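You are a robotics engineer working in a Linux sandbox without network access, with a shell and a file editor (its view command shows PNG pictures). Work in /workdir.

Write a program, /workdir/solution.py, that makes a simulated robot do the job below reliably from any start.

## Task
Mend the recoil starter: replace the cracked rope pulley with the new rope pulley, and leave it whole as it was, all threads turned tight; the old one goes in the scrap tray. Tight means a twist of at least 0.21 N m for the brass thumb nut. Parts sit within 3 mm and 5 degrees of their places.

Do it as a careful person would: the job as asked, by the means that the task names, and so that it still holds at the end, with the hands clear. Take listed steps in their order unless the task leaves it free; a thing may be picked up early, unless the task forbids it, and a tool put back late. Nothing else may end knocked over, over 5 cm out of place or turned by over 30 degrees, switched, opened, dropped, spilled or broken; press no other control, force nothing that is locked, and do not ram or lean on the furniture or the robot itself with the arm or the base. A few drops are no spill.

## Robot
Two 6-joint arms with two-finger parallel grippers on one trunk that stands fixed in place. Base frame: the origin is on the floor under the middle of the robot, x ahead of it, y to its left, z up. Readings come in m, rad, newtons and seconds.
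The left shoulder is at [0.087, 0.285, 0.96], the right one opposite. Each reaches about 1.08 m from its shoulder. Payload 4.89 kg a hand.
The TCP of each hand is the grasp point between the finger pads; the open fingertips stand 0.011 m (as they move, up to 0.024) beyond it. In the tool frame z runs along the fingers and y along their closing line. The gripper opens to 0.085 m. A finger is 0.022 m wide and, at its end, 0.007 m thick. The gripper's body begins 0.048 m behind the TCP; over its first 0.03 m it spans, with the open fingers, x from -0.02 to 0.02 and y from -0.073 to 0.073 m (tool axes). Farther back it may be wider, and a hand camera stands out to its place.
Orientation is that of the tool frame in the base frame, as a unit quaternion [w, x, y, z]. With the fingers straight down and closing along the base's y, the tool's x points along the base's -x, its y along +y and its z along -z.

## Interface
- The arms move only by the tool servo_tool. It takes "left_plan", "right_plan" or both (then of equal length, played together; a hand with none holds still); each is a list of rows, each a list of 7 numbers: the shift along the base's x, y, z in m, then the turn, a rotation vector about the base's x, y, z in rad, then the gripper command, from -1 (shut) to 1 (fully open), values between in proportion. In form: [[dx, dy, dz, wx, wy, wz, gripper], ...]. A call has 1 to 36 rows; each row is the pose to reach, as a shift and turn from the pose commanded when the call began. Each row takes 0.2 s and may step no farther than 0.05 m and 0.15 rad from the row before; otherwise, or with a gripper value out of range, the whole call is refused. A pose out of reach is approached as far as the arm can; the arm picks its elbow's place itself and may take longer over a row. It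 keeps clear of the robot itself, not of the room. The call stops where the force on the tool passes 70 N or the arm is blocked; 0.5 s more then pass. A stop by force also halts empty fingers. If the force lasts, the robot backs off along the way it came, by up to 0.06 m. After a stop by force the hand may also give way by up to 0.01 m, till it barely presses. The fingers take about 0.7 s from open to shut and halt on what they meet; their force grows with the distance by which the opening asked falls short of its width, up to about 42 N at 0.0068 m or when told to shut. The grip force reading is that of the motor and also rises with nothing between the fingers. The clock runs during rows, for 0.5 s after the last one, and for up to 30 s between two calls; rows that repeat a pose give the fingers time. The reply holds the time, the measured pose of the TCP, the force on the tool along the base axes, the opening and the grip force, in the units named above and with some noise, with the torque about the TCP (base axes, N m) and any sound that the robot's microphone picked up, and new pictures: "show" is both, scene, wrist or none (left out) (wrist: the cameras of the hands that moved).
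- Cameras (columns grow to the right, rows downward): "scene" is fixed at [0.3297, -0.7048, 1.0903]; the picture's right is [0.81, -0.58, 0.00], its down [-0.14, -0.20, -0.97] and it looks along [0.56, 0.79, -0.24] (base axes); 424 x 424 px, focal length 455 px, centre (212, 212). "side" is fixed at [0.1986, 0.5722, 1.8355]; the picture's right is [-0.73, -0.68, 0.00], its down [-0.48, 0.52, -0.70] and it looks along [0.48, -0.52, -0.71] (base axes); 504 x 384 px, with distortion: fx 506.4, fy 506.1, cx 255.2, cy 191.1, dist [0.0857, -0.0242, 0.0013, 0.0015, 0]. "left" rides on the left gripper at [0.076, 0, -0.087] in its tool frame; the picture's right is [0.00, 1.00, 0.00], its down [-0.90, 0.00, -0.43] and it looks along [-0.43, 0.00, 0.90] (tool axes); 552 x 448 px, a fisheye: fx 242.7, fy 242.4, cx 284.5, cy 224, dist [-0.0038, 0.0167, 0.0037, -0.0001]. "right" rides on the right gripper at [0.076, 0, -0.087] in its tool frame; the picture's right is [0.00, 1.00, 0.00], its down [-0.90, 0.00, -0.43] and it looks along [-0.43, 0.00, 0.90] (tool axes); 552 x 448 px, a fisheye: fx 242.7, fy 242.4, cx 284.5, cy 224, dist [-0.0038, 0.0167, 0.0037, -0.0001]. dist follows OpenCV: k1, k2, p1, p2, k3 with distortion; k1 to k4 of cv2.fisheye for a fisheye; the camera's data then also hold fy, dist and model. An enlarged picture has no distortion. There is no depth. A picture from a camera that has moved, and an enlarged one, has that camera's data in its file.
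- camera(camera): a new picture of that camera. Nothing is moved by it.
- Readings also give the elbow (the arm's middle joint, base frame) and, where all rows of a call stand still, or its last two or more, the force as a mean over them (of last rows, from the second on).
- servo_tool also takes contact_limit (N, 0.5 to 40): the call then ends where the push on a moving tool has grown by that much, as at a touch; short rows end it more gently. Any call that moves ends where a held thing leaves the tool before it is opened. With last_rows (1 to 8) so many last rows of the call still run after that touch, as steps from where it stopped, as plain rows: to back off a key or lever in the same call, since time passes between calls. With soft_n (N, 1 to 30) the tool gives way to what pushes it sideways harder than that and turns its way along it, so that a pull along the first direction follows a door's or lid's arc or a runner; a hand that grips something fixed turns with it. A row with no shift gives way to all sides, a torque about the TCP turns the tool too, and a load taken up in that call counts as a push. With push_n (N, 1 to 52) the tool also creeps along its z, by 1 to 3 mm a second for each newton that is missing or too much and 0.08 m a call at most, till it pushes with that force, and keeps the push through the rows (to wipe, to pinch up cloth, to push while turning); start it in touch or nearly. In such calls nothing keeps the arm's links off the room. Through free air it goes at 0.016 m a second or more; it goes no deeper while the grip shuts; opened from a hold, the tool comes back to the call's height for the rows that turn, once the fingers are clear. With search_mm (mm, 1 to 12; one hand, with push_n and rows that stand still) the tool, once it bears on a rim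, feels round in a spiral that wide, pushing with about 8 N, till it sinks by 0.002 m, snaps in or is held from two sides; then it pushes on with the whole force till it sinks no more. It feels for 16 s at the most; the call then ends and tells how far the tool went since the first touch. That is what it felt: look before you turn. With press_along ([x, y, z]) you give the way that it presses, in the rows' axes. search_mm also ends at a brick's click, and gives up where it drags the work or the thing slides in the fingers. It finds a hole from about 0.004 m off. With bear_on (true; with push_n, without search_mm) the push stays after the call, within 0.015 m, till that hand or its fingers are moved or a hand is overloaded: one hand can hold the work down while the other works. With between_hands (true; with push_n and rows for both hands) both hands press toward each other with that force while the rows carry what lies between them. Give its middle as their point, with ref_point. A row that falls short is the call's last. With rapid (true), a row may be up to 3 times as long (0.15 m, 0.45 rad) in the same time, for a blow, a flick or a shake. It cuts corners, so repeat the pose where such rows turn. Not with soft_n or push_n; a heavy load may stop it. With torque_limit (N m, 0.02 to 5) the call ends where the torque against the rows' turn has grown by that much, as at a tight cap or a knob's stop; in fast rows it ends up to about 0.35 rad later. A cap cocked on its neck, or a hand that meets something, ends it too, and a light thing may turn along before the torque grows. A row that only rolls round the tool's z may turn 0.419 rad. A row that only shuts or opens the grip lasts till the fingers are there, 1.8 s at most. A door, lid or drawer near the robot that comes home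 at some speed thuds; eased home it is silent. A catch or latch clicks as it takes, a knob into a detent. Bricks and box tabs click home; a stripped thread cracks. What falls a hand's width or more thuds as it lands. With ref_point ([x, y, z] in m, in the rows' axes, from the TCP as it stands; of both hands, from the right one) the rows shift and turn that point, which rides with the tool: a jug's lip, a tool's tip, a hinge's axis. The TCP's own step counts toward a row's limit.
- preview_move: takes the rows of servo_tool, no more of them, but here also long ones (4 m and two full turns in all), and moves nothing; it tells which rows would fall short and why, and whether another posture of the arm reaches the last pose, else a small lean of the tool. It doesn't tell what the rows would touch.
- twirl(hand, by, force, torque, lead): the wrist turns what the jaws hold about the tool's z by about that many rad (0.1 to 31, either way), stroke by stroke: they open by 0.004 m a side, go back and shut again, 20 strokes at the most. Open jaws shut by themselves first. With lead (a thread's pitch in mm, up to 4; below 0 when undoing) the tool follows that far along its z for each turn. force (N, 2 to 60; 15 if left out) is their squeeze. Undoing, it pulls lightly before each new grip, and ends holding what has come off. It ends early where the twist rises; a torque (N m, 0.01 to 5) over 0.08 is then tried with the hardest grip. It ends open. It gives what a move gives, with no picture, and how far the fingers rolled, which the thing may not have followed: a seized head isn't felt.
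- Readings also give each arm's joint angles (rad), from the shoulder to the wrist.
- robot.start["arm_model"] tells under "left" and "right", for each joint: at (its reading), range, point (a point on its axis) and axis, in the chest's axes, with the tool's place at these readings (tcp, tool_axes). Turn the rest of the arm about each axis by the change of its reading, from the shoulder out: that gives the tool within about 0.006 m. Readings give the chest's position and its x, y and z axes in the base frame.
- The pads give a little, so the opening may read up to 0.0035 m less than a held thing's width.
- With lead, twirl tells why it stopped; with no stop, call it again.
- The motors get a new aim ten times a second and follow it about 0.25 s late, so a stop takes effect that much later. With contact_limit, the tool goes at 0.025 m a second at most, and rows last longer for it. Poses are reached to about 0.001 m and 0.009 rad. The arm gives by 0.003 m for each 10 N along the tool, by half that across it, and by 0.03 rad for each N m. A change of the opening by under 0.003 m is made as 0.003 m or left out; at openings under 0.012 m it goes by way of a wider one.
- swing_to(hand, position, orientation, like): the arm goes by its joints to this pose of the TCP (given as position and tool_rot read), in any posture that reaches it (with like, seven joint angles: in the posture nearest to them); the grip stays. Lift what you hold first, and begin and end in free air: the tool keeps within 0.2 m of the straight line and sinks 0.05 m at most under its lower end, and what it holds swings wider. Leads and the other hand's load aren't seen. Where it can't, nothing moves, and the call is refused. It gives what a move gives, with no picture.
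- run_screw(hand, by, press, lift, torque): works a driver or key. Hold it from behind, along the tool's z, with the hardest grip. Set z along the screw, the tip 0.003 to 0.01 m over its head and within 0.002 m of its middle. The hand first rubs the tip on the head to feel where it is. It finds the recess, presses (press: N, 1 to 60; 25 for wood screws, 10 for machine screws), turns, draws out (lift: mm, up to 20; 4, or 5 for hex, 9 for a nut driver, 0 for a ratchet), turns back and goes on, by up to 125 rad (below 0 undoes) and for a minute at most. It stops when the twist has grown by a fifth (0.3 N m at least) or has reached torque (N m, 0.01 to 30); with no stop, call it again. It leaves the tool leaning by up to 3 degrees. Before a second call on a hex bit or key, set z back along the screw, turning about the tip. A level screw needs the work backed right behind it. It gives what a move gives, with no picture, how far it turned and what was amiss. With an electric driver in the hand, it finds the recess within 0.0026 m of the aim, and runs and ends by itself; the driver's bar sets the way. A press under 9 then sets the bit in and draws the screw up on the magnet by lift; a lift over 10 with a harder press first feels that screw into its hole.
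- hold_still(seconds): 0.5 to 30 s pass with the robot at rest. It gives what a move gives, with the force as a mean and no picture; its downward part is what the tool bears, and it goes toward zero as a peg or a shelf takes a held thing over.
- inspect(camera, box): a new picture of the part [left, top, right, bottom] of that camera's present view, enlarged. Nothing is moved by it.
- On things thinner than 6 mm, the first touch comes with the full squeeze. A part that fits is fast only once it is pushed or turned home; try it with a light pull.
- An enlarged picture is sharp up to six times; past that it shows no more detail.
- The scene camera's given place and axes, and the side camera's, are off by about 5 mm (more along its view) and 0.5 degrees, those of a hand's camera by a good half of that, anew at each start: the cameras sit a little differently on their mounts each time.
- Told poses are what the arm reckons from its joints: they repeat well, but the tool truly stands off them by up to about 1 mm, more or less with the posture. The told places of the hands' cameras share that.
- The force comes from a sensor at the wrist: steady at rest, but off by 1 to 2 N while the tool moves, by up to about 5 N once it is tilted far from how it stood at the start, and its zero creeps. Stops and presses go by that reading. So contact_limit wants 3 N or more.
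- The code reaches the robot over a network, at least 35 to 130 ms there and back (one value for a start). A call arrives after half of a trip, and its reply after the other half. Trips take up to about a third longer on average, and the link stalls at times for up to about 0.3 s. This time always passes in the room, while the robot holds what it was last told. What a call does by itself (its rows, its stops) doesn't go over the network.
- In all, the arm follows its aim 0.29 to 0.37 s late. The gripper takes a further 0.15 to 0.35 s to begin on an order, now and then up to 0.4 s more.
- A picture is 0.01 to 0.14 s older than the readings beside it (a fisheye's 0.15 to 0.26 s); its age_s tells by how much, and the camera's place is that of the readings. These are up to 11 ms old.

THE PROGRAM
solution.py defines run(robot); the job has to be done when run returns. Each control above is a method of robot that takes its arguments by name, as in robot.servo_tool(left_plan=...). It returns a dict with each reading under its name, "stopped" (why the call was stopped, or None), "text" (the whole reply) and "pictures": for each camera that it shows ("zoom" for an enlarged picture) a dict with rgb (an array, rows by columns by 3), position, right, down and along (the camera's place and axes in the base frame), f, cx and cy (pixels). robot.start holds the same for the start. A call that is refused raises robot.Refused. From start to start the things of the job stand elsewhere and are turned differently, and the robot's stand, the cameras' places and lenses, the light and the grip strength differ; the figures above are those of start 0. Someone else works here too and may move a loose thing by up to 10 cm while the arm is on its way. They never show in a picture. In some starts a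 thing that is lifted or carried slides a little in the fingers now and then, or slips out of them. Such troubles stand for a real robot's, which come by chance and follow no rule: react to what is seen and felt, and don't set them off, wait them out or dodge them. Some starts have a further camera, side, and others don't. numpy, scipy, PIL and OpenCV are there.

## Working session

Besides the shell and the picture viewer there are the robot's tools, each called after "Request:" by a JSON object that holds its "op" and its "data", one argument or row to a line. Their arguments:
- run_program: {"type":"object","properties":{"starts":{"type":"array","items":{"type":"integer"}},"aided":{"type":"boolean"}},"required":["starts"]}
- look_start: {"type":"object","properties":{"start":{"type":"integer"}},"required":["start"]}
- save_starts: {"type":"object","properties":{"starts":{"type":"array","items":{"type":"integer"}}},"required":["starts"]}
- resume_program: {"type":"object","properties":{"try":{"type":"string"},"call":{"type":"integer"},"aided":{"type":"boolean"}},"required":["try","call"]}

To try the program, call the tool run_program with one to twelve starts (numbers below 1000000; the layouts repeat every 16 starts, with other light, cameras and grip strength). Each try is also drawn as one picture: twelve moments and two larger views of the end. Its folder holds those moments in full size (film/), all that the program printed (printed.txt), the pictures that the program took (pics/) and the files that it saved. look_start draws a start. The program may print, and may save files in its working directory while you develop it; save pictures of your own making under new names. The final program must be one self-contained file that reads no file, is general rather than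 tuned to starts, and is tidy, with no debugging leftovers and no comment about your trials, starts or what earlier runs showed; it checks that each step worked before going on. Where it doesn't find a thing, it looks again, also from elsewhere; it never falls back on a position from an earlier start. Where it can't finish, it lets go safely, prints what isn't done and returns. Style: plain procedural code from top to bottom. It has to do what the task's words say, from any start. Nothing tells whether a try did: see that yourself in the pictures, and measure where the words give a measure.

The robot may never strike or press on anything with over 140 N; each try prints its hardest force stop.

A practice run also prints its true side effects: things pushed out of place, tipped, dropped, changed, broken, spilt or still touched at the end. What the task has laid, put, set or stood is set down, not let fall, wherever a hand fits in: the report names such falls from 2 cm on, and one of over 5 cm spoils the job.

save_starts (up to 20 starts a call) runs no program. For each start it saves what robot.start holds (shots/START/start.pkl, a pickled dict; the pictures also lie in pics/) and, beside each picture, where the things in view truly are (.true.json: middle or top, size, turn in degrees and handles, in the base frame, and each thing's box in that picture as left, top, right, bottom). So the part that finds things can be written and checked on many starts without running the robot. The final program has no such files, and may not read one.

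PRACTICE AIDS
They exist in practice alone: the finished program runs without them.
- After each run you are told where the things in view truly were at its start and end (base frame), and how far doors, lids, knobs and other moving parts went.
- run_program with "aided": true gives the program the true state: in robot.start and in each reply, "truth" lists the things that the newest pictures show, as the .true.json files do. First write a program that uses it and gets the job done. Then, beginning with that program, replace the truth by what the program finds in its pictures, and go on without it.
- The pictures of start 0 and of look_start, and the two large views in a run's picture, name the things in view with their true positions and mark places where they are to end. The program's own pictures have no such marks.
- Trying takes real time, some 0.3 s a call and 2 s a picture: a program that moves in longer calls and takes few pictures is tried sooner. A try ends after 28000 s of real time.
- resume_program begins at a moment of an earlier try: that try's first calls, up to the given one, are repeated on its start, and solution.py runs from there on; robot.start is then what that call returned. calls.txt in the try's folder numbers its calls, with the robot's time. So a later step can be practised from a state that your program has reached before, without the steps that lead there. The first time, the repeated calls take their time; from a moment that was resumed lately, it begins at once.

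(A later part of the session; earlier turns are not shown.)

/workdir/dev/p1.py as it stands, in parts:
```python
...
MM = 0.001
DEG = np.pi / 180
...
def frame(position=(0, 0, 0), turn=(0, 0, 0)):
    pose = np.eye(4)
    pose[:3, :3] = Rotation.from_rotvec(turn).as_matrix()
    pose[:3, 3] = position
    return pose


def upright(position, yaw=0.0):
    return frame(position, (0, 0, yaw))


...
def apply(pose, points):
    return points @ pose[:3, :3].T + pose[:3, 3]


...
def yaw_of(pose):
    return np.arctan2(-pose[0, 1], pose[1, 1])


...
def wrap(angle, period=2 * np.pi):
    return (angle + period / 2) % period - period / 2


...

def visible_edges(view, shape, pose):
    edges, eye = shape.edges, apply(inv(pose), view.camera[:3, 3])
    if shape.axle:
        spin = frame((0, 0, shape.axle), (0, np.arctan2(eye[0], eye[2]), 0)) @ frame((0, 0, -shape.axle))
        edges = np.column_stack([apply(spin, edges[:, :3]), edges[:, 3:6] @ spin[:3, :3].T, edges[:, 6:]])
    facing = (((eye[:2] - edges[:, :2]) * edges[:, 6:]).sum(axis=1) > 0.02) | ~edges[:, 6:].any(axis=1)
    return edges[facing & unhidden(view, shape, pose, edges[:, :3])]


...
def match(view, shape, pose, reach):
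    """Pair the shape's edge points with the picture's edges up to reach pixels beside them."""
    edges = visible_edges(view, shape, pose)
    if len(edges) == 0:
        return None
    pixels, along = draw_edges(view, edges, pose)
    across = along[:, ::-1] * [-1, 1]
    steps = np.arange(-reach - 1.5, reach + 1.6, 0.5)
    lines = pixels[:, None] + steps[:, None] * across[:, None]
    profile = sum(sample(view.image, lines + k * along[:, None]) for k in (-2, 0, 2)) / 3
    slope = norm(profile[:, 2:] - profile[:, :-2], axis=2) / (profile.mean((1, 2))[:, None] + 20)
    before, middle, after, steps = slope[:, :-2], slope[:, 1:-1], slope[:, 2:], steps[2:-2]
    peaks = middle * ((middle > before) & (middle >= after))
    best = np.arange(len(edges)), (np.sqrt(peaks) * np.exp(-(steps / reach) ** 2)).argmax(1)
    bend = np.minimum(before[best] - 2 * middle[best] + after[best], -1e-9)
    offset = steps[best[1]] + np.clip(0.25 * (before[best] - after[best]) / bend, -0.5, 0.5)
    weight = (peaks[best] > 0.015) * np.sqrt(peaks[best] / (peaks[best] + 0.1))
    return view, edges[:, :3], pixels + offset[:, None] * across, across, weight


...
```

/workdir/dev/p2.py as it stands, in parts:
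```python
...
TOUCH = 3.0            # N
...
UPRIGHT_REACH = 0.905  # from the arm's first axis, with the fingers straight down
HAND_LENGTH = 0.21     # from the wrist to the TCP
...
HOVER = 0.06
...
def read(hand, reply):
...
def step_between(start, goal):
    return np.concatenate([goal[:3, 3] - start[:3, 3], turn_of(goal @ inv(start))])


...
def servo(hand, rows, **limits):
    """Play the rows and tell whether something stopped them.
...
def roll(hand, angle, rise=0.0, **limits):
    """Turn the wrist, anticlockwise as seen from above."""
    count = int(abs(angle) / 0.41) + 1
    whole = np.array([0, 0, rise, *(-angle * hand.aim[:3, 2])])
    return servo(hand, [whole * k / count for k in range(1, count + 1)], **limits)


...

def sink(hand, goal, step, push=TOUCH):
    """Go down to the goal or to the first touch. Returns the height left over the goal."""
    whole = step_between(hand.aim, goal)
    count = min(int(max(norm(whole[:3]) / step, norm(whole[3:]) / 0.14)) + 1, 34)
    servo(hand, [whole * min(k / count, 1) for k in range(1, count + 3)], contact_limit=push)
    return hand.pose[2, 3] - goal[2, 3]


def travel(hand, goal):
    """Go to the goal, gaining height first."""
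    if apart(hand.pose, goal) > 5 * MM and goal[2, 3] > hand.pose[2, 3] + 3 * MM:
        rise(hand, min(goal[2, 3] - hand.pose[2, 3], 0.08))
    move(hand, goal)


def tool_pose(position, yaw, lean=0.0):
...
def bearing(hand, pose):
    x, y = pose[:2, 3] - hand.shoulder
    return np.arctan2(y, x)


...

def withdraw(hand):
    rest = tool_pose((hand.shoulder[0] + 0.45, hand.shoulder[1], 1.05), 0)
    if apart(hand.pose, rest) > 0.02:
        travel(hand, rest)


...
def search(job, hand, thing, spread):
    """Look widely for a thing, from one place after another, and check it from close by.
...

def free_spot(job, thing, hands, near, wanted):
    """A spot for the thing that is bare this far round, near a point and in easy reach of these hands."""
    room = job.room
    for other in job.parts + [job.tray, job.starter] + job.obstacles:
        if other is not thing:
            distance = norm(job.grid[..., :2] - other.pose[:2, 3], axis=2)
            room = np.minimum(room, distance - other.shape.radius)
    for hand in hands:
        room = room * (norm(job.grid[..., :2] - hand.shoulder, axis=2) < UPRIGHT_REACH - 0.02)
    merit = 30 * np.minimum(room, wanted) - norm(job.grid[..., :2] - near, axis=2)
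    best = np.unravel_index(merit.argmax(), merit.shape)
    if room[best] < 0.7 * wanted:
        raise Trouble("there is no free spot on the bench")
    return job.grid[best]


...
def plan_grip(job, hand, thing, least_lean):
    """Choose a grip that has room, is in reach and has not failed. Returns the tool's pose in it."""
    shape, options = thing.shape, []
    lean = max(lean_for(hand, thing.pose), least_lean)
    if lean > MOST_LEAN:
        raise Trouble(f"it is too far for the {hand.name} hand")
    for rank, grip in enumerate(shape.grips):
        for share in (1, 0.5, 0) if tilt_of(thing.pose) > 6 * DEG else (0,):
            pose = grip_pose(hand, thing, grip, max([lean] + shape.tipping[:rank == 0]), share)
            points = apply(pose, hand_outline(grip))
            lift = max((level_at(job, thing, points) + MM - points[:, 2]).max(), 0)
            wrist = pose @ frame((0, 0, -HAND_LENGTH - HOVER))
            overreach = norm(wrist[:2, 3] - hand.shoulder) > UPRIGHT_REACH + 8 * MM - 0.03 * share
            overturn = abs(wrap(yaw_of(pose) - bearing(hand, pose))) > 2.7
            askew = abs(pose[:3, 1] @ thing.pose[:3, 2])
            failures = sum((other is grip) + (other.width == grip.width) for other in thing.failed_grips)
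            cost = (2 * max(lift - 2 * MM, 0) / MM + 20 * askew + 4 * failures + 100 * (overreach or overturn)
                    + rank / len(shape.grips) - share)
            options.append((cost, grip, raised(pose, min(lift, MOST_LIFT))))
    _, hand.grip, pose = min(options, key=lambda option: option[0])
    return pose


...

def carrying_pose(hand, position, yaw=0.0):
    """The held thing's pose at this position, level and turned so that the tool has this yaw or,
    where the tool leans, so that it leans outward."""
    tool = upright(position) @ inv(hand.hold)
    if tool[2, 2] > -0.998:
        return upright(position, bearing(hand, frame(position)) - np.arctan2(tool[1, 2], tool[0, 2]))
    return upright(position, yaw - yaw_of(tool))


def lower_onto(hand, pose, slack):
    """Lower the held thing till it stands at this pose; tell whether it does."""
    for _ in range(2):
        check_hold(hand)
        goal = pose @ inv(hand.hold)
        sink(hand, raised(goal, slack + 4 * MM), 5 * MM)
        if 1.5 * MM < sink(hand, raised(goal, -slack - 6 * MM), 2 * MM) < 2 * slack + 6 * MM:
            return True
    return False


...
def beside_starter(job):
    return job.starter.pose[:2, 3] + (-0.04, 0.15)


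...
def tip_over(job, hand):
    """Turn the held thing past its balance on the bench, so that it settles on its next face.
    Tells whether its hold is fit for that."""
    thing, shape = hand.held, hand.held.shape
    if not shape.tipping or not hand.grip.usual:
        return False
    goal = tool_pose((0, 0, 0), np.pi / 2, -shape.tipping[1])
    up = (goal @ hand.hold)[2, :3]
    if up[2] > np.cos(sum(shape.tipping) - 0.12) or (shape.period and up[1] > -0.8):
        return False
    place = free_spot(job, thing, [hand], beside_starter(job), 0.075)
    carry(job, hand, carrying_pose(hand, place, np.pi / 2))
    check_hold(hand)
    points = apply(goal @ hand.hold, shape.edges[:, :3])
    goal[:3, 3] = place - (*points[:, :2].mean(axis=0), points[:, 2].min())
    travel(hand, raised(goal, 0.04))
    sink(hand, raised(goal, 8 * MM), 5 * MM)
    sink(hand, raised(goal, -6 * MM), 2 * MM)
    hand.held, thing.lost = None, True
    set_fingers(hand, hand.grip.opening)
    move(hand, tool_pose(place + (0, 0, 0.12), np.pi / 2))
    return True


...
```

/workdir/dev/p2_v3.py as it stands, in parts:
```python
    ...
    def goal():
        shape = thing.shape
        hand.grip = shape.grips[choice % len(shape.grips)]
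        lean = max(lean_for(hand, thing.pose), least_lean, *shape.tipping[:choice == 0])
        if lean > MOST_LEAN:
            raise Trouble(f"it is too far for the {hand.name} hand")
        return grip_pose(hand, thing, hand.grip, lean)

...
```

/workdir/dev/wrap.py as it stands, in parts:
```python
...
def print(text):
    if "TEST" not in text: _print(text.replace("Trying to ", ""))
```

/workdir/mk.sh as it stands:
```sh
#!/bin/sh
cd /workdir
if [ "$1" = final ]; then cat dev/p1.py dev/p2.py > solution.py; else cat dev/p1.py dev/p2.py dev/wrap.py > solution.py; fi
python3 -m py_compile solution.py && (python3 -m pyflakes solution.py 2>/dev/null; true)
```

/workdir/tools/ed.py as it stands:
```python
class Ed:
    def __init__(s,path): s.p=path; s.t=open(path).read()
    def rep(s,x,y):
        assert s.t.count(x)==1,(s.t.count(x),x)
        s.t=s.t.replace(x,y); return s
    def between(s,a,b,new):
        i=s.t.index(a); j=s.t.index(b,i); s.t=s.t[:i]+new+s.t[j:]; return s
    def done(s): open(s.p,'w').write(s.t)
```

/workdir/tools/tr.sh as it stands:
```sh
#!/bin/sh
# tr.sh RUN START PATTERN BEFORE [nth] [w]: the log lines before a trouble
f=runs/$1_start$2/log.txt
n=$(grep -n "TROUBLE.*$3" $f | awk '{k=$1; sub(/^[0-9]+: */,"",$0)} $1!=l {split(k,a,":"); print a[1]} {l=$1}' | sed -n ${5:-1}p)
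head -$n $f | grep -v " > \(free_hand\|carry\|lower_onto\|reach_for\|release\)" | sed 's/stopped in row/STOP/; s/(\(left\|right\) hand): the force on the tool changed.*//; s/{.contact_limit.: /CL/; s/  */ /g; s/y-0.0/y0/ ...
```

```bash
cd /workdir && cat > tmp/sl2.py <<'E'
import glob,re,sys,collections
num=r'(-?[\d.]+)'
for f in sorted(glob.glob('runs/*/log.txt')):
    if int(f[5:8])<10: continue
    held=None; ws=[]
    for l in open(f):
        m=re.search(r'> close_on \w+ (.*?)\s*$',l)
        if m: name=m.group(1).split()[-1]; held=None; ws=[]; continue
        m=re.search(r'\. [lr] .* w([\d.]+) ',l)
        if m: w=float(m.group(1)); ws.append(w)
        if '> carry' in l and held is None: held=name
        if '> release' in l or 'INJECTED' in l or 'slipped' in l: held=None
        m=re.search(r'locate (\w+) guess \(%s %s %s y%s t%s\) -> \(%s %s %s y%s t%s\) s(\S+) (.*)'%((num,)*10),l)
        if m and held and held.upper() in m.group(1):
            g=list(map(float,m.groups()[1:11])); dz=g[7]-g[2]
            if dz<-2.9 or abs(g[9]-g[4])>4 and 'SIDE' not in m.group(1): print(f[5:8],f.split('start')[1][:3],l.split()[0],m.group(1),'d(%.1f %.1f %.1f) dyaw %.0f tilt %.0f>%.0f'%(g[5]-g[0],g[6]-g[1],dz,g[8]-g[3],g[4],g[9]),'s'+m.group(12),'z%.0f'%g[2],m.group(13)[5:],'w%.1f>%.1f'%(ws[0],ws[-1]))
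E
python3 tmp/sl2.py | cut -c1-140
```

```text
020 13/ 168 OLD_PULLEY d(-4.6 -0.7 1.4) dyaw -1 tilt 0>11 s0.80 z763 (851 452 753 y-75 t11) w56.0>56.0
023 21/ 111 NUT d(3.5 0.5 -2.5) dyaw 0 tilt 0>4 s0.43 z764 (866 402 766 y91 t179) w28.1>28.1
023 21/ 250 PAWL_ON_SIDE d(1.3 0.2 -4.2) dyaw 0 tilt 0>0 s0.91 z744 (915 226 797 y28 t0) w11.2>40.3
025 16/ 221 PAWL_ON_SIDE d(3.2 0.4 -7.9) dyaw -0 tilt 0>0 s0.95 z747 (730 323 738 y-2 t90) w32.8>44.4
025 16/ 359 PAWL_ON_SIDE d(3.3 0.2 -7.7) dyaw -0 tilt 0>0 s0.94 z746 (787 386 738 y-3 t90) w32.8>44.4
025 16/ 510 PAWL_ON_SIDE d(3.4 0.3 -8.4) dyaw -0 tilt 0>0 s0.94 z747 (785 387 738 y-2 t90) w32.8>44.4
025 25/ 187 PAWL_ON_SIDE d(3.2 0.2 -8.3) dyaw -0 tilt 0>0 s0.94 z747 (730 324 738 y1 t90) w32.8>44.5
025 25/ 323 PAWL_ON_SIDE d(2.6 0.2 -6.1) dyaw 0 tilt 0>0 s0.94 z745 (806 393 738 y-2 t90) w32.8>44.5
025 28/ 230 PAWL_ON_SIDE d(3.6 5.4 -4.3) dyaw 1 tilt 0>11 s0.86 z764 (884 315 761 y-135 t89) w11.2>11.2
029 16/ 274 PAWL_ON_SIDE d(2.8 0.4 -6.5) dyaw -0 tilt 0>0 s0.94 z746 (786 386 738 y-2 t90) w32.8>44.4
029 18/ 374 PAWL_ON_SIDE d(1.3 0.4 -5.3) dyaw 0 tilt 0>0 s0.93 z744 (796 564 738 y-1 t90) w32.8>44.4
029 19/ 150 PAWL_ON_SIDE d(2.0 2.2 -4.2) dyaw -0 tilt 0>5 s0.76 z764 (885 366 759 y45 t90) w11.3>11.3
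029 19/ 212 PAWL_ON_SIDE d(3.0 0.1 -6.4) dyaw 0 tilt 0>0 s0.93 z746 (906 373 738 y-1 t90) w32.8>44.4
029 20/ 421 PAWL_ON_SIDE d(1.1 0.0 -4.9) dyaw -0 tilt 0>0 s0.94 z744 (687 579 738 y-3 t90) w32.9>44.4
029 28/ 163 PAWL_ON_SIDE d(2.6 0.0 -7.0) dyaw -0 tilt 0>0 s0.95 z747 (730 324 738 y-2 t90) w32.8>44.4
030 27/ 119 NUT d(-0.8 -1.2 -3.6) dyaw 0 tilt 0>0 s0.68 z763 (814 350 761 y-135 t0) w27.2>26.8
033 23/ 202 NUT d(1.5 -0.3 -3.8) dyaw 0 tilt 0>0 s0.81 z744 (811 376 740 y70 t0) w27.3>44.4
033 23/ 347 PAWL_ON_SIDE d(3.0 0.3 -6.1) dyaw -0 tilt 0>0 s0.95 z745 (806 442 738 y-1 t90) w32.7>44.4
033 31/ 190 NUT d(2.1 0.3 -4.0) dyaw 0 tilt 0>0 s0.77 z743 (862 324 740 y134 t0) w26.7>44.1
035 32/ 169 NUT_ON_SIDE d(4.1 0.1 -5.4) dyaw -1 tilt 0>0 s0.76 z745 (834 320 734 y-180 t90) w28.1>43.7
035 32/ 192 NUT d(1.4 0.0 -4.0) dyaw -0 tilt 0>0 s0.80 z744 (814 326 740 y124 t0) w27.6>44.4
035 35/ 360 PAWL_ON_SIDE d(3.8 5.1 -6.7) dyaw 1 tilt 0>9 s0.78 z763 (849 442 757 y-135 t89) w10.8>10.8
035 35/ 519 PAWL_ON_SIDE d(2.7 0.1 -6.3) dyaw 0 tilt 0>0 s0.94 z745 (862 467 738 y-1 t90) w32.9>44.4
035 36/ 311 PAWL_ON_SIDE d(3.8 0.4 -8.7) dyaw -0 tilt 0>0 s0.92 z747 (802 542 738 y-1 t90) w32.8>44.4
035 38/ 252 NUT d(2.1 0.0 -3.6) dyaw 0 tilt 2>2 s0.65 z743 (777 422 740 y177 t0) w27.6>43.7
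035 38/ 680 PAWL_ON_SIDE d(4.6 0.4 -9.4) dyaw -0 tilt 0>0 s0.95 z748 (736 489 738 y-2 t90) w32.9>44.4
035 39/ 280 PAWL_ON_SIDE d(3.4 0.3 -6.9) dyaw -0 tilt 0>0 s0.93 z745 (802 443 738 y-2 t90) w32.6>44.5
035 39/ 563 PAWL_ON_SIDE d(1.6 1.7 -3.8) dyaw 1 tilt 0>5 s0.79 z763 (743 432 759 y45 t90) w11.2>11.2
```

```bash
cd /workdir && cat > tmp/sl3.py <<'E'
import glob,re,sys,collections
num=r'(-?[\d.]+)'
for f in sorted(glob.glob('runs/*/log.txt')):
    if int(f[5:8])<19: continue
    held=None; ev=[]; n=0; rolled=False
    for l in open(f):
        m=re.search(r'> close_on \w+ (.*?)\s*$',l)
        if m: name=m.group(1).split()[-1]; held=None; ws=[]; continue
        m=re.search(r'\. [lr] .* w([\d.]+) ',l)
        if m:
            w=float(m.group(1))
            if held and w>w0+4: held=None
        if '> carry' in l and held is None: held=name; n+=1; w0=w
        if held and 'slipped' in l: ev.append('OUT-'+held)
        if '> release' in l or 'INJECTED' in l or 'slipped' in l: held=None
        m=re.search(r'locate (\w+) guess \(%s %s %s y%s t%s\) -> \(%s %s %s y%s t%s\) s(\S+) (.*)'%((num,)*10),l)
        if m and held and held.upper() in m.group(1):
            g=list(map(float,m.groups()[1:11])); dz=g[7]-g[2]
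            if dz<-0.8 or abs(g[9]-g[4])>2: ev.append('%s%.0f:%.1f%s'%(held[:3],w0,-dz,'/%.0f'%g[9] if g[9]>2 else ''))
    if n>3 and ev: print(f[5:8],f.split('start')[1].split('/')[0],n,' '.join(ev))
E
python3 tmp/sl3.py | cut -c1-170; sed -n 1,3p runs/035_start39/calls.txt | cut -c1-200; grep -n "left the tool" runs/035_start39/log.txt | head -1 | cut -c100-420
```

```text
020 12 11 paw33:1.7 paw33:1.1 paw33:1.2/4
020 13 5 paw33:1.3 pul56:-1.4/11
020 5 4 OUT-pawl
020 9 11 paw33:1.5 paw33:1.3 paw33:1.1
023 21 12 nut28:2.5/4 nut28:1.3
025 16 18 paw32:1.8 paw32:1.6 paw33:1.9 OUT-pawl OUT-pawl
025 21 16 paw33:1.5/4
025 25 23 paw11:1.9
025 28 6 paw11:4.3/11 paw11:1.5
029 17 27 OUT-plate paw33:2.5 OUT-pawl paw8:2.4 OUT-pawl paw33:1.9 OUT-pawl OUT-pawl
029 18 20 paw11:2.6 paw33:1.3
029 19 23 paw11:4.2/5 paw33:2.3/4
029 20 23 paw32:-0.6/4
029 28 7 paw33:2.0
030 22 7 nut27:2.6
030 27 18 nut27:3.6 pul58:1.9 nut27:1.3
032 22 18 nut27:1.8 pul58:1.2
033 23 31 nut28:1.2 OUT-pawl paw33:1.0/4 paw33:1.5 pul58:2.6 OUT-pulley OUT-pawl OUT-pawl nut28:1.2
033 24 20 paw33:1.2 paw33:1.6/4 nut28:1.6
033 26 18 nut27:1.9
033 30 18 nut27:2.4
033 31 21 nut15:-1.8/47 nut15:0.7/22 nut27:2.1
034 29 17 paw33:1.9/4
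035 32 27 paw33:1.8
035 34 29 nut27:2.2 OUT-nut OUT-pawl paw33:1.3 OUT-pawl
035 35 26 nut28:1.4 paw11:6.7/9 paw32:1.3 paw32:1.7 paw33:1.9
035 36 23 paw32:2.2 paw33:1.7 paw33:1.3 paw33:1.8
035 37 21 nut27:2.3 OUT-pawl paw33:1.5/4
035 38 32 nut15:-8.6/61 nut15:-3.3/65 OUT-pawl OUT-pawl OUT-pawl paw33:1.7/6
035 39 28 OUT-pawl paw33:-1.0/7 OUT-pawl paw11:3.8/5 OUT-pawl
1 2.7 s servo_tool
2 5.4 s servo_tool
3 5.5 s camera
n row 6 (left hand): the held thing left the tool; the commanded pose is now the measured one 
```

```bash
cd /workdir && export OMP_NUM_THREADS=1; python3 - <<'E'
import sys; sys.path[:0]=['tools']
from ed import Ed
e=Ed('dev/p1.py')
e.rep('''def visible_edges(view, shape, pose):
''','''def rolled(shape, direction):
    """The roll of a lying cylinder that turns its upper side toward this direction."""
    axle = frame((0, 0, shape.axle))
    return axle @ frame(turn=(0, np.arctan2(direction[0], direction[2]), 0)) @ inv(axle)


def visible_edges(view, shape, pose):
''')
e.rep("        spin = frame((0, 0, shape.axle), (0, np.arctan2(eye[0], eye[2]), 0)) @ frame((0, 0, -shape.axle))\n        edges = np.column_stack([apply(spin, edges[:, :3]), edges[:, 3:6] @ spin[:3, :3].T, edges[:, 6:]])",
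      "        roll = rolled(shape, eye - (0, 0, shape.axle))\n        edges = np.column_stack([apply(roll, edges[:, :3]), edges[:, 3:6] @ roll[:3, :3].T, edges[:, 6:]])")
e.rep('''        return None
    turn = yaw_of(inv(guess) @ pose)
''','''        return None
    if shape.axle:
        pose = pose @ rolled(shape, pose[2, :3])
    turn = yaw_of(inv(guess) @ pose)
''')
e.done()
e=Ed('dev/p2.py')
e.between("def sink(hand, goal","def travel(",'''def sink(hand, goal, step, push=TOUCH):
    """Go down to the goal or to a touch, which counts once it is felt twice at the same height.
    Returns the height left over the goal."""
    touch = np.inf
    for _ in range(5):
        whole = step_between(hand.aim, goal)
        count = min(int(max(norm(whole[:3]) / step, norm(whole[3:]) / 0.14)) + 1, 34)
        rows = [whole * min(k / count, 1) for k in range(1, count + 3)]
        if not servo(hand, rows, contact_limit=push) or touch - hand.pose[2, 3] < MM:
            break
        touch = hand.pose[2, 3]
    return hand.pose[2, 3] - goal[2, 3]


''')
e.rep('''def withdraw(hand):
''','''def strain(hand, tool, margin=0.0):
    """By how much, in m, this pose of the tool lies beyond the arm's reach or the wrist's turn."""
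    wrist = apply(tool, np.array([0, 0, -HAND_LENGTH]))
    overreach = norm(wrist[:2] - hand.shoulder) + margin - UPRIGHT_REACH
    overturn = abs(wrap(yaw_of(tool) - bearing(hand, tool))) - 2.7
    return max(overreach, overturn * HAND_LENGTH, 0)


def withdraw(hand):
''')
e.between("            wrist = pose @ frame((0, 0, -HAND_LENGTH - HOVER))","            askew =",'''            beyond = strain(hand, pose @ frame((0, 0, -HOVER)), 0.03 * share - 8 * MM) > 0
''')
e.rep("100 * (overreach or overturn)","100 * beyond")
e.between("def carrying_pose(","def lower_onto",'''def carrying_pose(hand, position, yaw=0.0):
    """The held thing's pose at this position, level and turned so that the tool has this yaw,
    or as near to it as the arm allows."""
    yaw -= yaw_of(inv(hand.hold))
    turn = min(np.arange(-180, 180, 5) * DEG, key=lambda turn: abs(turn) + strain(
        hand, upright(position, yaw + turn) @ inv(hand.hold), 5 * MM) / MM)
    return upright(position, yaw + turn)


''')
e.rep("def free_spot(job, thing, hands, near, wanted):","def free_spot(job, thing, hands, near, wanted, reach=UPRIGHT_REACH - 0.02):")
e.rep("axis=2) < UPRIGHT_REACH - 0.02)","axis=2) < reach)")
e.rep("beside_starter(job), 0.075)","beside_starter(job), 0.075, UPRIGHT_REACH - HAND_LENGTH / 2)")
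e.done()
E
./mk.sh; grep -n "roll\b\|roll(" dev/p1.py
```

```text
90:    for start, end in zip(np.array(corners), np.roll(corners, -1, axis=0)):
319:    """The roll of a lying cylinder that turns its upper side toward this direction."""
327:        roll = rolled(shape, eye - (0, 0, shape.axle))
328:        edges = np.column_stack([apply(roll, edges[:, :3]), edges[:, 3:6] @ roll[:3, :3].T, edges[:, 6:]])
```

Request:
{"op": "run_program", "data": {
  "starts": [34],
  "aided": true
}}

```text
start 34: the program ran to its end; ended at 1576 s after 838 calls; force stops 0; side effects: none; picture: runs/036_start34/film.png
truly, at the start (base frame, m): new rope pulley middle [0.979, -0.174, 0.766], turned 176.0 degrees; pawl middle [0.896, 0.304, 0.802], turned -152.0 degrees; friction plate middle [0.905, 0.29, 0.816], turned -90.0 degrees; brass thumb nut middle [0.905, 0.29, 0.83], turned -90.0 degrees; cracked rope pulley middle [0.905, 0.29, 0.786], turned -90.0 degrees; scrap top [0.862, 0.081, 0.75], turned -19.0 degrees
truly, at the end (base frame, m): new rope pulley middle [0.905, 0.29, 0.786], turned 90.0 degrees; pawl middle [0.914, 0.276, 0.802], turned 28.0 degrees; pawl middle [0.895, 0.304, 0.802], turned -151.0 degrees; friction plate middle [0.906, 0.291, 0.816], turned -94.0 degrees; brass thumb nut middle [0.905, 0.29, 0.83], turned 116.0 degrees; cracked rope pulley middle [0.863, 0.079, 0.77], turned -90.0 degrees; scrap top [0.862, 0.08, 0.75], turned -19.0 degrees
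take off the near pawl: it slipped out of the fingers.
take off the far pawl: it slipped out of the fingers.
fit and tighten the thumb nut: it is no longer between the fingers.
fit and tighten the thumb nut: it slipped out of the fingers.
fit and tighten the thumb nut: it slipped out of the fingers.
The starter is mended.
```

```bash
cd /workdir && for k in 1 2 3 4; do tools/tr.sh 036 34 "slipped" 9 $k 150 | grep -v "TROUBLE\|^$"; echo; done
```

```text
299 . l (932.6 465.5 810.9 y90.0 t0.2) w44.3 F [0.7,0.4,1.0] j1.36 
300 . l (933.0 465.0 766.3 y90.0 t0.2) w44.3 F [0.6,0.3,0.4] j1.36 CL3.0} 
301 locate PAWL -> (933.3 464.7 740.2 y-0.4 t0.0) s0.96 true (933 464 740 y-1 t0)
302 . l (933.0 464.9 766.4 y89.5 t0.4) w44.3 F [0.1,-0.1,1.0] j1.36 
302 > close_on left near pawl
303 . l (933.0 464.9 766.5 y89.5 t0.4) w32.8 F [0.5,0.1,1.2] j1.36 
303 > park left
304 . l (933.2 465.0 789.4 y89.5 t0.4) w24.5 F [0.6,-0.1,-0.5] j1.36 CL10} STOP 3 (left hand): the held thing left the tool; the commanded pose is now

339 locate PAWL -> (914.0 277.0 796.7 y28.5 t0.0) s0.85 true (914 276 797 y28 t0)
340 . l (913.9 276.9 822.5 y118.7 t0.3) w44.3 F [1.0,-0.3,-0.5] j2.08 
340 > close_on left far pawl
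341 . l (913.7 276.9 822.3 y118.7 t0.2) w32.8 F [1.3,0.1,0.1] j2.08 
341 > park left
342 . l (913.8 276.8 865.0 y118.7 t0.1) w32.8 F [0.8,-0.1,-0.6] j2.08 CL10} 
343 . l (913.8 276.7 865.7 y0.1 t0.3) w32.8 F [0.9,0.5,-0.4] j0.01 
344 . l (899.2 378.1 834.3 y0.1 t0.4) w24.5 F [0.6,0.3,0.2] j-0.11 STOP 8 (left hand): the held thing left the tool; the commanded pose is now the mea

668 . l (811.9 526.0 829.1 y0.1 t0.2) w44.3 F [0.8,-0.7,0.9] j-0.32 
669 . l (812.5 526.3 811.7 y0.1 t0.2) w44.3 F [0.8,-0.4,1.0] j-0.32 
670 . l (812.7 526.3 766.8 y0.1 t0.2) w44.3 F [0.9,-0.5,0.7] j-0.32 CL3.0} 
671 locate NUT -> (812.7 526.1 740.3 y0.0 t0.0) s0.75 true (813 526 740 y-14 t0)
672 . l (813.1 526.0 767.2 y0.1 t0.3) w44.3 F [0.7,-0.6,0.9] j-0.32 
672 > close_on left thumb nut
673 . l (813.0 526.0 767.2 y0.1 t0.4) w27.4 F [0.5,-0.6,0.9] j-0.32 
674 . l (812.8 525.9 790.6 y0.1 t0.4) w16.6 F [1.0,-0.1,1.0] j-0.32 CL10} STOP 3 (left hand): the held thing left the tool; the commanded pose is now 

685 . l (811.4 530.6 812.9 y0.0 t0.3) w44.3 F [1.3,-0.3,0.8] j-0.32 
686 . l (811.5 531.1 767.5 y0.0 t0.3) w44.3 F [0.5,0.0,1.1] j-0.32 CL3.0} 
687 locate NUT -> (812.4 530.8 739.7 y0.1 t0.0) s0.77 true (812 530 740 y-13 t0)
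688 . l (812.6 531.4 767.8 y0.0 t0.3) w44.3 F [0.5,-0.2,0.5] j-0.33 
688 > close_on left thumb nut
689 . l (812.6 531.4 767.9 y0.0 t0.3) w27.4 F [0.7,-0.3,1.0] j-0.33 
690 . l (812.2 531.0 791.4 y0.0 t0.3) w27.4 F [0.8,-0.8,-1.1] j-0.33 CL10} 
691 . l (856.2 417.1 827.5 y0.0 t0.2) w19.1 F [0.4,-0.4,0.3] j-0.17 STOP 9 (left hand): the held thing left the tool; the commanded pose is now the me
```

```bash
cd /workdir && sed -i 's/if dz<-0.8 or abs(g\[9\]-g\[4\])>2: ev.append(.*/dl=((g[5]-g[0])**2+(g[6]-g[1])**2)**.5\n            if dl>1.5 and abs(dz)<dl: ev.append("%s%.0f:%.1f,%.1f,%.1f\/%.0f"%(held[:3],w0,g[5]-g[0],g[6]-g[1],dz,g[9]))/; s/<19/<10/' tmp/sl3.py && python3 tmp/sl3.py | cut -c1-200
```

```text
020 12 11 paw33:2.0,0.5,-1.7/0
020 13 5 pul56:-4.6,-0.7,1.4/11
020 14 11 paw33:1.8,0.0,0.0/0
020 15 12 paw33:1.7,0.0,0.0/0
020 5 4 OUT-pawl
023 21 12 nut28:3.5,0.5,-2.5/4
025 16 18 OUT-pawl OUT-pawl
025 21 16 nut27:1.8,0.2,0.0/0 paw8:-8.5,0.1,0.0/0
025 28 6 paw11:3.6,5.4,-4.3/11
029 17 27 OUT-plate paw10:-4.6,0.3,0.0/0 OUT-pawl OUT-pawl OUT-pawl OUT-pawl
029 18 20 paw33:1.2,-2.1,0.0/0
029 20 23 paw11:1.6,1.8,0.0/0 paw33:-1.0,1.4,0.0/0 paw33:-1.3,1.7,0.0/0 paw33:0.1,2.1,0.0/0 nut27:0.0,1.8,0.0/0
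030 24 17 paw33:-2.1,-1.0,0.0/0 paw33:-0.3,-2.0,0.0/0
030 27 18 pla24:0.1,-1.5,0.0/0 paw33:0.9,-1.2,0.0/0
033 23 31 nut28:1.7,0.5,-1.2/0 nut15:-2.5,2.3,0.0/0 OUT-pawl paw33:1.6,0.2,-1.0/4 paw33:0.5,1.5,-1.5/0 OUT-pulley OUT-pawl OUT-pawl
033 24 20 paw33:-1.9,0.1,0.0/0 nut15:-0.7,-1.9,0.0/0
033 31 21 nut15:-13.4,-2.5,1.8/47 nut15:-0.9,6.1,-0.7/22 nut27:-6.5,-1.6,-2.1/0 pul58:1.9,0.7,0.0/0
035 32 27 pla24:-0.6,-1.5,0.0/0
035 34 29 OUT-nut nut27:-7.3,4.5,0.1/0 OUT-pawl OUT-pawl
035 36 23 paw32:-0.3,2.4,-2.2/0 paw33:1.6,-1.4,-1.8/0
035 37 21 OUT-pawl paw33:1.4,-0.7,-1.5/4
035 38 32 nut28:-0.8,-1.4,0.0/0 nut15:1.2,-1.6,0.0/0 nut15:14.1,12.5,8.6/61 nut15:2.6,2.2,3.3/65 nut28:-1.5,-1.4,0.0/0 OUT-pawl OUT-pawl OUT-pawl pla24:0.1,-1.5,0.0/0
035 39 28 OUT-pawl paw33:-0.7,-1.4,1.0/7 OUT-pawl OUT-pawl
036 34 31 OUT-pawl OUT-pawl OUT-nut OUT-nut
```

```bash
cd /workdir && cat > tmp/sl4.py <<'E'
import glob,re
for f in sorted(glob.glob('runs/*/log.txt')):
    if int(f[5:8])<25: continue
    L=open(f).read().split('\n'); last=-9
    for i,l in enumerate(L):
        if 'left the tool' in l and not any('INJECTED' in x for x in L[i-2:i]):
            p=list(map(float,re.search(r'\((\S+) (\S+) (\S+) y',l).groups()))
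            nm=[x for x in L[:i] if 'close_on' in x][-1].split()[-1]
            for x in L[i:i+60]:
                if 'recognise' in x:
                    ts=[tuple(map(float,t)) for t in re.findall(r'\((\d+) (-?\d+) (\d+) y\S+ t(\d+)\)',x.split('true')[1])]
                    if ts:
                        t=min(ts,key=lambda t:(t[0]-p[0])**2+(t[1]-p[1])**2); print(f[5:17],nm,'from z%.0f'%p[2],'dist %.0f'%(((t[0]-p[0])**2+(t[1]-p[1])**2)**.5),'tilt',t[3],'z',t[2]); break
E
python3 tmp/sl4.py | awk '{printf "%s %s %s d%s t%s z%s | ", substr($1,1,3) substr($1,10,2),$2,$4,$6,$8,$10} NR%4==0{print ""}'
```

```text
02516 pawl z764 d6 t90.0 z738.0 | 02516 pawl z763 d4 t90.0 z738.0 | 02528 pawl z772 d6 t90.0 z738.0 | 02528 pawl z773 d6 t90.0 z738.0 | 
02528 pawl z769 d5 t90.0 z738.0 | 02917 plate z868 d1 t0.0 z809.0 | 02917 pawl z866 d10 t0.0 z781.0 | 02917 pawl z787 d41 t90.0 z738.0 | 
02917 pawl z802 d40 t90.0 z738.0 | 02917 pawl z788 d15 t90.0 z738.0 | 03323 pawl z866 d47 t90.0 z779.0 | 03323 pulley z827 d1 t0.0 z766.0 | 
03323 pawl z824 d29 t0.0 z740.0 | 03323 pawl z790 d2 t0.0 z740.0 | 03534 nut z804 d22 t180.0 z740.0 | 03534 pawl z800 d26 t90.0 z738.0 | 
03534 pawl z787 d12 t90.0 z738.0 | 03536 pawl z772 d7 t90.0 z738.0 | 03537 pawl z790 d42 t0.0 z740.0 | 03538 pawl z787 d31 t90.0 z738.0 | 
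03538 pawl z785 d18 t90.0 z738.0 | 03538 pawl z834 d34 t0.0 z797.0 | 03539 pawl z865 d4 t151.0 z796.0 | 03539 pawl z789 d15 t90.0 z738.0 | 
03539 pawl z787 d53 t0.0 z740.0 | 03634 pawl z789 d0 t0.0 z740.0 | 03634 pawl z834 d34 t0.0 z740.0 | 03634 nut z791 d4 t0.0 z740.0 | 
03634 nut z828 d39 t180.0 z740.0 | 
```

```bash
cd /workdir && sed -i 's/^_DROPS = .*/_DROPS = {}/' dev/wrap.py; ./mk.sh; cp dev/p1.py dev/p1_v5.py; cp dev/p2.py dev/p2_v5.py
```

```text
(no output)
```

Request:
{"op": "run_program", "data": {
  "starts": [40,41,42,43,44,45,46,47,48,49,50,51],
  "aided": true
}}

```text
start 40: the program ran to its end; ended at 757 s after 405 calls; force stops 0; side effects: none; picture: runs/037_start40/film.png
truly, at the start (base frame, m): new rope pulley middle [0.784, -0.172, 0.766], turned 136.0 degrees; pawl middle [0.864, 0.226, 0.802], turned 28.0 degrees; friction plate middle [0.855, 0.24, 0.816], turned -90.0 degrees; brass thumb nut middle [0.855, 0.24, 0.83], turned -90.0 degrees; cracked rope pulley middle [0.855, 0.24, 0.786], turned -90.0 degrees; scrap top [0.779, 0.031, 0.75], turned -147.0 degrees; scrap tray middle [0.779, 0.031, 0.759], turned -147.0 degrees; starter board middle [0.855, 0.04, 0.743], turned -90.0 degrees
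truly, at the end (base frame, m): new rope pulley middle [0.855, 0.24, 0.786], turned 90.0 degrees; pawl middle [0.864, 0.226, 0.802], turned 28.0 degrees; pawl middle [0.845, 0.254, 0.802], turned -152.0 degrees; friction plate middle [0.855, 0.24, 0.816], turned -91.0 degrees; brass thumb nut middle [0.855, 0.239, 0.83], turned 38.0 degrees; cracked rope pulley middle [0.781, 0.032, 0.77], turned -90.0 degrees; scrap top [0.779, 0.031, 0.75], turned -147.0 degrees
The starter is mended.

start 41: the program ran to its end; ended at 737 s after 415 calls; force stops 0; side effects: none; picture: runs/037_start41/film.png
truly, at the start (base frame, m): new rope pulley middle [0.82, -0.293, 0.766], turned -119.0 degrees; pawl middle [0.864, 0.126, 0.802], turned 28.0 degrees; friction plate middle [0.855, 0.14, 0.816], turned -90.0 degrees; brass thumb nut middle [0.855, 0.14, 0.83], turned -90.0 degrees; cracked rope pulley middle [0.855, 0.14, 0.786], turned -90.0 degrees; scrap top [0.779, -0.093, 0.75], turned -99.0 degrees; scrap tray middle [0.779, -0.093, 0.759], turned -99.0 degrees; starter housing middle [0.855, 0.14, 0.789], turned -90.0 degrees; starter board middle [0.855, -0.06, 0.743], turned -90.0 degrees
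truly, at the end (base frame, m): new rope pulley middle [0.854, 0.139, 0.786], turned -90.0 degrees; pawl middle [0.864, 0.125, 0.802], turned 28.0 degrees; pawl middle [0.845, 0.154, 0.802], turned -152.0 degrees; friction plate middle [0.854, 0.139, 0.816], turned -90.0 degrees; brass thumb nut middle [0.854, 0.139, 0.83], turned 42.0 degrees; cracked rope pulley middle [0.78, -0.094, 0.77], turned -90.0 degrees; scrap top [0.779, -0.094, 0.75], turned -99.0 degrees
The starter is mended.

start 42: the program ran to its end; ended at 730 s after 404 calls; force stops 0; side effects: none; picture: runs/037_start42/film.png
truly, at the start (base frame, m): new rope pulley middle [0.801, -0.216, 0.766], turned 20.0 degrees; pawl middle [0.846, 0.204, 0.802], turned -152.0 degrees; friction plate middle [0.855, 0.19, 0.816], turned -90.0 degrees; brass thumb nut middle [0.855, 0.19, 0.83], turned -90.0 degrees; cracked rope pulley middle [0.855, 0.19, 0.786], turned -90.0 degrees; scrap top [0.865, -0.03, 0.75], turned -90.0 degrees; scrap tray middle [0.865, -0.03, 0.759], turned -90.0 degrees; starter board middle [0.855, -0.01, 0.743], turned -90.0 degrees
truly, at the end (base frame, m): new rope pulley middle [0.854, 0.19, 0.786], turned 91.0 degrees; pawl middle [0.863, 0.176, 0.802], turned 28.0 degrees; pawl middle [0.845, 0.204, 0.802], turned -152.0 degrees; friction plate middle [0.855, 0.19, 0.816], turned -90.0 degrees; brass thumb nut middle [0.854, 0.19, 0.83], turned 36.0 degrees; cracked rope pulley middle [0.863, -0.03, 0.77], turned -104.0 degrees; scrap top [0.865, -0.03, 0.75], turned -90.0 degrees
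The starter is mended.

start 43: the program ran to its end; ended at 731 s after 423 calls; force stops 0; side effects: none; picture: runs/037_start43/film.png
truly, at the start (base frame, m): new rope pulley middle [0.831, -0.273, 0.766], turned 120.0 degrees; pawl middle [0.864, 0.176, 0.802], turned 28.0 degrees; friction plate middle [0.855, 0.19, 0.816], turned -90.0 degrees; brass thumb nut middle [0.855, 0.19, 0.83], turned -90.0 degrees; cracked rope pulley middle [0.855, 0.19, 0.786], turned -90.0 degrees; scrap top [0.825, -0.022, 0.75], turned 41.0 degrees; scrap tray middle [0.825, -0.022, 0.759], turned 41.0 degrees
truly, at the end (base frame, m): new rope pulley middle [0.855, 0.19, 0.786], turned 91.0 degrees; pawl middle [0.865, 0.176, 0.802], turned 28.0 degrees; pawl middle [0.845, 0.204, 0.802], turned -151.0 degrees; friction plate middle [0.855, 0.19, 0.816], turned -90.0 degrees; brass thumb nut middle [0.855, 0.19, 0.83], turned 38.0 degrees; cracked rope pulley middle [0.826, -0.024, 0.77], turned -90.0 degrees; scrap top [0.825, -0.022, 0.75], turned 41.0 degrees
fit the far pawl: it is no longer between the fingers.
The starter is mended.

start 44: the program ran to its end; ended at 717 s after 398 calls; force stops 0; side effects: none; picture: runs/037_start44/film.png
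truly, at the start (base frame, m): new rope pulley middle [0.775, -0.293, 0.766], turned 93.0 degrees; pawl middle [0.864, 0.126, 0.802], turned 28.0 degrees; pawl middle [0.846, 0.154, 0.802], turned -152.0 degrees; friction plate middle [0.855, 0.14, 0.816], turned -90.0 degrees; brass thumb nut middle [0.855, 0.14, 0.83], turned -90.0 degrees; cracked rope pulley middle [0.855, 0.14, 0.786], turned -90.0 degrees; scrap top [0.816, -0.094, 0.75], turned -126.0 degrees; scrap tray middle [0.816, -0.094, 0.759], turned -126.0 degrees; starter board middle [0.855, -0.06, 0.743], turned -90.0 degrees
truly, at the end (base frame, m): new rope pulley middle [0.855, 0.141, 0.786], turned 91.0 degrees; pawl middle [0.865, 0.127, 0.802], turned 31.0 degrees; pawl middle [0.846, 0.155, 0.802], turned -151.0 degrees; friction plate middle [0.855, 0.141, 0.816], turned -90.0 degrees; brass thumb nut middle [0.855, 0.14, 0.83], turned 18.0 degrees; cracked rope pulley middle [0.816, -0.093, 0.77], turned -96.0 degrees; scrap top [0.816, -0.094, 0.75], turned -126.0 degrees
The starter is mended.

start 45: the program ran to its end; ended at 745 s after 406 calls; force stops 0; side effects: none; picture: runs/037_start45/film.png
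truly, at the start (base frame, m): new rope pulley middle [0.798, -0.243, 0.766], turned -92.0 degrees; pawl middle [0.864, 0.176, 0.802], turned 28.0 degrees; pawl middle [0.846, 0.204, 0.802], turned -152.0 degrees; friction plate middle [0.855, 0.19, 0.816], turned -90.0 degrees; brass thumb nut middle [0.855, 0.19, 0.83], turned -90.0 degrees; cracked rope pulley middle [0.855, 0.19, 0.786], turned -90.0 degrees; scrap top [0.866, -0.008, 0.75], turned 99.0 degrees; starter housing middle [0.855, 0.19, 0.789], turned -90.0 degrees; starter board middle [0.855, -0.01, 0.743], turned -90.0 degrees; scrap tray middle [0.866, -0.008, 0.759], turned 99.0 degrees
truly, at the end (base frame, m): new rope pulley middle [0.855, 0.19, 0.786], turned -89.0 degrees; pawl middle [0.864, 0.176, 0.802], turned 29.0 degrees; pawl middle [0.845, 0.205, 0.802], turned -152.0 degrees; friction plate middle [0.856, 0.191, 0.816], turned -85.0 degrees; brass thumb nut middle [0.855, 0.19, 0.83], turned 34.0 degrees; cracked rope pulley middle [0.865, -0.008, 0.77], turned -104.0 degrees; scrap top [0.866, -0.008, 0.75], turned 99.0 degrees
The starter is mended.

start 46: the program ran to its end; ended at 835 s after 446 calls; force stops 0; side effects: none; picture: runs/037_start46/film.png
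truly, at the start (base frame, m): new rope pulley middle [0.955, -0.165, 0.766], turned 108.0 degrees; pawl middle [0.914, 0.226, 0.802], turned 28.0 degrees; pawl middle [0.896, 0.254, 0.802], turned -152.0 degrees; friction plate middle [0.905, 0.24, 0.816], turned -90.0 degrees; brass thumb nut middle [0.905, 0.24, 0.83], turned -90.0 degrees; cracked rope pulley middle [0.905, 0.24, 0.786], turned -90.0 degrees; scrap top [0.849, 0.009, 0.75], turned -81.0 degrees; scrap tray middle [0.849, 0.009, 0.759], turned -81.0 degrees; starter board middle [0.905, 0.04, 0.743], turned -90.0 degrees; starter housing middle [0.905, 0.24, 0.789], turned -90.0 degrees
truly, at the end (base frame, m): new rope pulley middle [0.905, 0.24, 0.786], turned 90.0 degrees; pawl middle [0.914, 0.226, 0.802], turned 28.0 degrees; pawl middle [0.895, 0.254, 0.802], turned -152.0 degrees; friction plate middle [0.905, 0.239, 0.816], turned -90.0 degrees; brass thumb nut middle [0.905, 0.24, 0.83], turned 36.0 degrees; cracked rope pulley middle [0.851, 0.009, 0.77], turned -89.0 degrees; scrap top [0.849, 0.009, 0.75], turned -81.0 degrees
fit the new pulley: it slipped out of the fingers.
fit the new pulley: it slipped out of the fingers.
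The starter is mended.

start 47: the program ran to its end; ended at 846 s after 455 calls; force stops 0; side effects: none; picture: runs/037_start47/film.png
truly, at the start (base frame, m): new rope pulley middle [0.954, -0.298, 0.766], turned -72.0 degrees; pawl middle [0.914, 0.126, 0.802], turned 28.0 degrees; pawl middle [0.896, 0.154, 0.802], turned -152.0 degrees; friction plate middle [0.905, 0.14, 0.816], turned -90.0 degrees; brass thumb nut middle [0.905, 0.14, 0.83], turned -90.0 degrees; cracked rope pulley middle [0.905, 0.14, 0.786], turned -90.0 degrees; scrap top [0.969, -0.088, 0.75], turned 74.0 degrees; starter board middle [0.905, -0.06, 0.743], turned -90.0 degrees; scrap tray middle [0.969, -0.088, 0.759], turned 74.0 degrees
truly, at the end (base frame, m): new rope pulley middle [0.904, 0.14, 0.786], turned -89.0 degrees; pawl middle [0.914, 0.127, 0.802], turned 29.0 degrees; pawl middle [0.895, 0.154, 0.802], turned -152.0 degrees; friction plate middle [0.904, 0.14, 0.816], turned -75.0 degrees; brass thumb nut middle [0.904, 0.14, 0.83], turned 31.0 degrees; cracked rope pulley middle [0.966, -0.088, 0.77], turned -106.0 degrees; scrap top [0.968, -0.088, 0.75], turned 75.0 degrees
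fit the friction plate: it is no longer between the fingers.
The starter is mended.

start 48: the program ran to its end; ended at 731 s after 407 calls; force stops 0; side effects: none; picture: runs/037_start48/film.png
truly, at the start (base frame, m): new rope pulley middle [0.928, -0.298, 0.766], turned -67.0 degrees; pawl middle [0.864, 0.126, 0.802], turned 28.0 degrees; pawl middle [0.846, 0.154, 0.802], turned -152.0 degrees; friction plate middle [0.855, 0.14, 0.816], turned -90.0 degrees; brass thumb nut middle [0.855, 0.14, 0.83], turned -90.0 degrees; cracked rope pulley middle [0.855, 0.14, 0.786], turned -90.0 degrees; scrap top [0.806, -0.07, 0.75], turned 59.0 degrees; scrap tray middle [0.806, -0.07, 0.759], turned 59.0 degrees
truly, at the end (base frame, m): new rope pulley middle [0.855, 0.141, 0.786], turned -89.0 degrees; pawl middle [0.865, 0.127, 0.802], turned 28.0 degrees; pawl middle [0.845, 0.155, 0.802], turned -152.0 degrees; friction plate middle [0.855, 0.141, 0.816], turned -91.0 degrees; brass thumb nut middle [0.855, 0.141, 0.83], turned -24.0 degrees; cracked rope pulley middle [0.807, -0.07, 0.77], turned -90.0 degrees; scrap top [0.806, -0.069, 0.75], turned 59.0 degrees
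The starter is mended.

start 49: the program ran to its end; ended at 713 s after 405 calls; force stops 0; side effects: none; picture: runs/037_start49/film.png
truly, at the start (base frame, m): new rope pulley middle [0.81, -0.281, 0.766], turned 106.0 degrees; pawl middle [0.864, 0.176, 0.802], turned 28.0 degrees; friction plate middle [0.855, 0.19, 0.816], turned -90.0 degrees; brass thumb nut middle [0.855, 0.19, 0.83], turned -90.0 degrees; cracked rope pulley middle [0.855, 0.19, 0.786], turned -90.0 degrees; scrap top [0.895, -0.051, 0.75], turned 89.0 degrees; starter housing middle [0.855, 0.19, 0.789], turned -90.0 degrees
truly, at the end (base frame, m): new rope pulley middle [0.856, 0.189, 0.786], turned 91.0 degrees; pawl middle [0.866, 0.176, 0.802], turned 29.0 degrees; pawl middle [0.847, 0.204, 0.802], turned -152.0 degrees; friction plate middle [0.856, 0.189, 0.816], turned -90.0 degrees; brass thumb nut middle [0.856, 0.189, 0.83], turned 30.0 degrees; cracked rope pulley middle [0.893, -0.051, 0.77], turned -104.0 degrees; scrap top [0.895, -0.052, 0.75], turned 89.0 degrees
The starter is mended.

start 50: the program ran to its end; ended at 813 s after 443 calls; force stops 0; side effects: none; picture: runs/037_start50/film.png
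truly, at the start (base frame, m): new rope pulley middle [0.979, -0.174, 0.766], turned 176.0 degrees; pawl middle [0.896, 0.304, 0.802], turned -152.0 degrees; friction plate middle [0.905, 0.29, 0.816], turned -90.0 degrees; brass thumb nut middle [0.905, 0.29, 0.83], turned -90.0 degrees; cracked rope pulley middle [0.905, 0.29, 0.786], turned -90.0 degrees; scrap top [0.862, 0.081, 0.75], turned -19.0 degrees; starter housing middle [0.905, 0.29, 0.789], turned -90.0 degrees
truly, at the end (base frame, m): new rope pulley middle [0.904, 0.289, 0.786], turned 91.0 degrees; pawl middle [0.914, 0.274, 0.802], turned 28.0 degrees; pawl middle [0.894, 0.302, 0.802], turned -151.0 degrees; friction plate middle [0.904, 0.288, 0.816], turned -91.0 degrees; brass thumb nut middle [0.905, 0.289, 0.83], turned 42.0 degrees; cracked rope pulley middle [0.861, 0.08, 0.77], turned -90.0 degrees; scrap top [0.862, 0.08, 0.75], turned -19.0 degrees
take off the thumb nut: the thumb nut is not where it should be.
set it down: the thumb nut is not where it should be.
set it down: the thumb nut is not where it should be.
fit the near pawl: it is no longer between the fingers.
The starter is mended.

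start 51: the program ran to its end; ended at 743 s after 425 calls; force stops 0; side effects: none; picture: runs/037_start51/film.png
truly, at the start (base frame, m): new rope pulley middle [0.908, -0.258, 0.766], turned 51.0 degrees; pawl middle [0.864, 0.176, 0.802], turned 28.0 degrees; friction plate middle [0.855, 0.19, 0.816], turned -90.0 degrees; brass thumb nut middle [0.855, 0.19, 0.83], turned -90.0 degrees; cracked rope pulley middle [0.855, 0.19, 0.786], turned -90.0 degrees; scrap top [0.913, -0.035, 0.75], turned 31.0 degrees; starter board middle [0.855, -0.01, 0.743], turned -90.0 degrees
truly, at the end (base frame, m): new rope pulley middle [0.854, 0.189, 0.786], turned 92.0 degrees; pawl middle [0.864, 0.175, 0.802], turned 29.0 degrees; pawl middle [0.844, 0.203, 0.802], turned -152.0 degrees; friction plate middle [0.855, 0.189, 0.816], turned -85.0 degrees; brass thumb nut middle [0.854, 0.189, 0.83], turned 33.0 degrees; cracked rope pulley middle [0.912, -0.036, 0.77], turned -99.0 degrees; scrap top [0.913, -0.036, 0.75], turned 31.0 degrees
fit the far pawl: it is no longer between the fingers.
The starter is mended.
```

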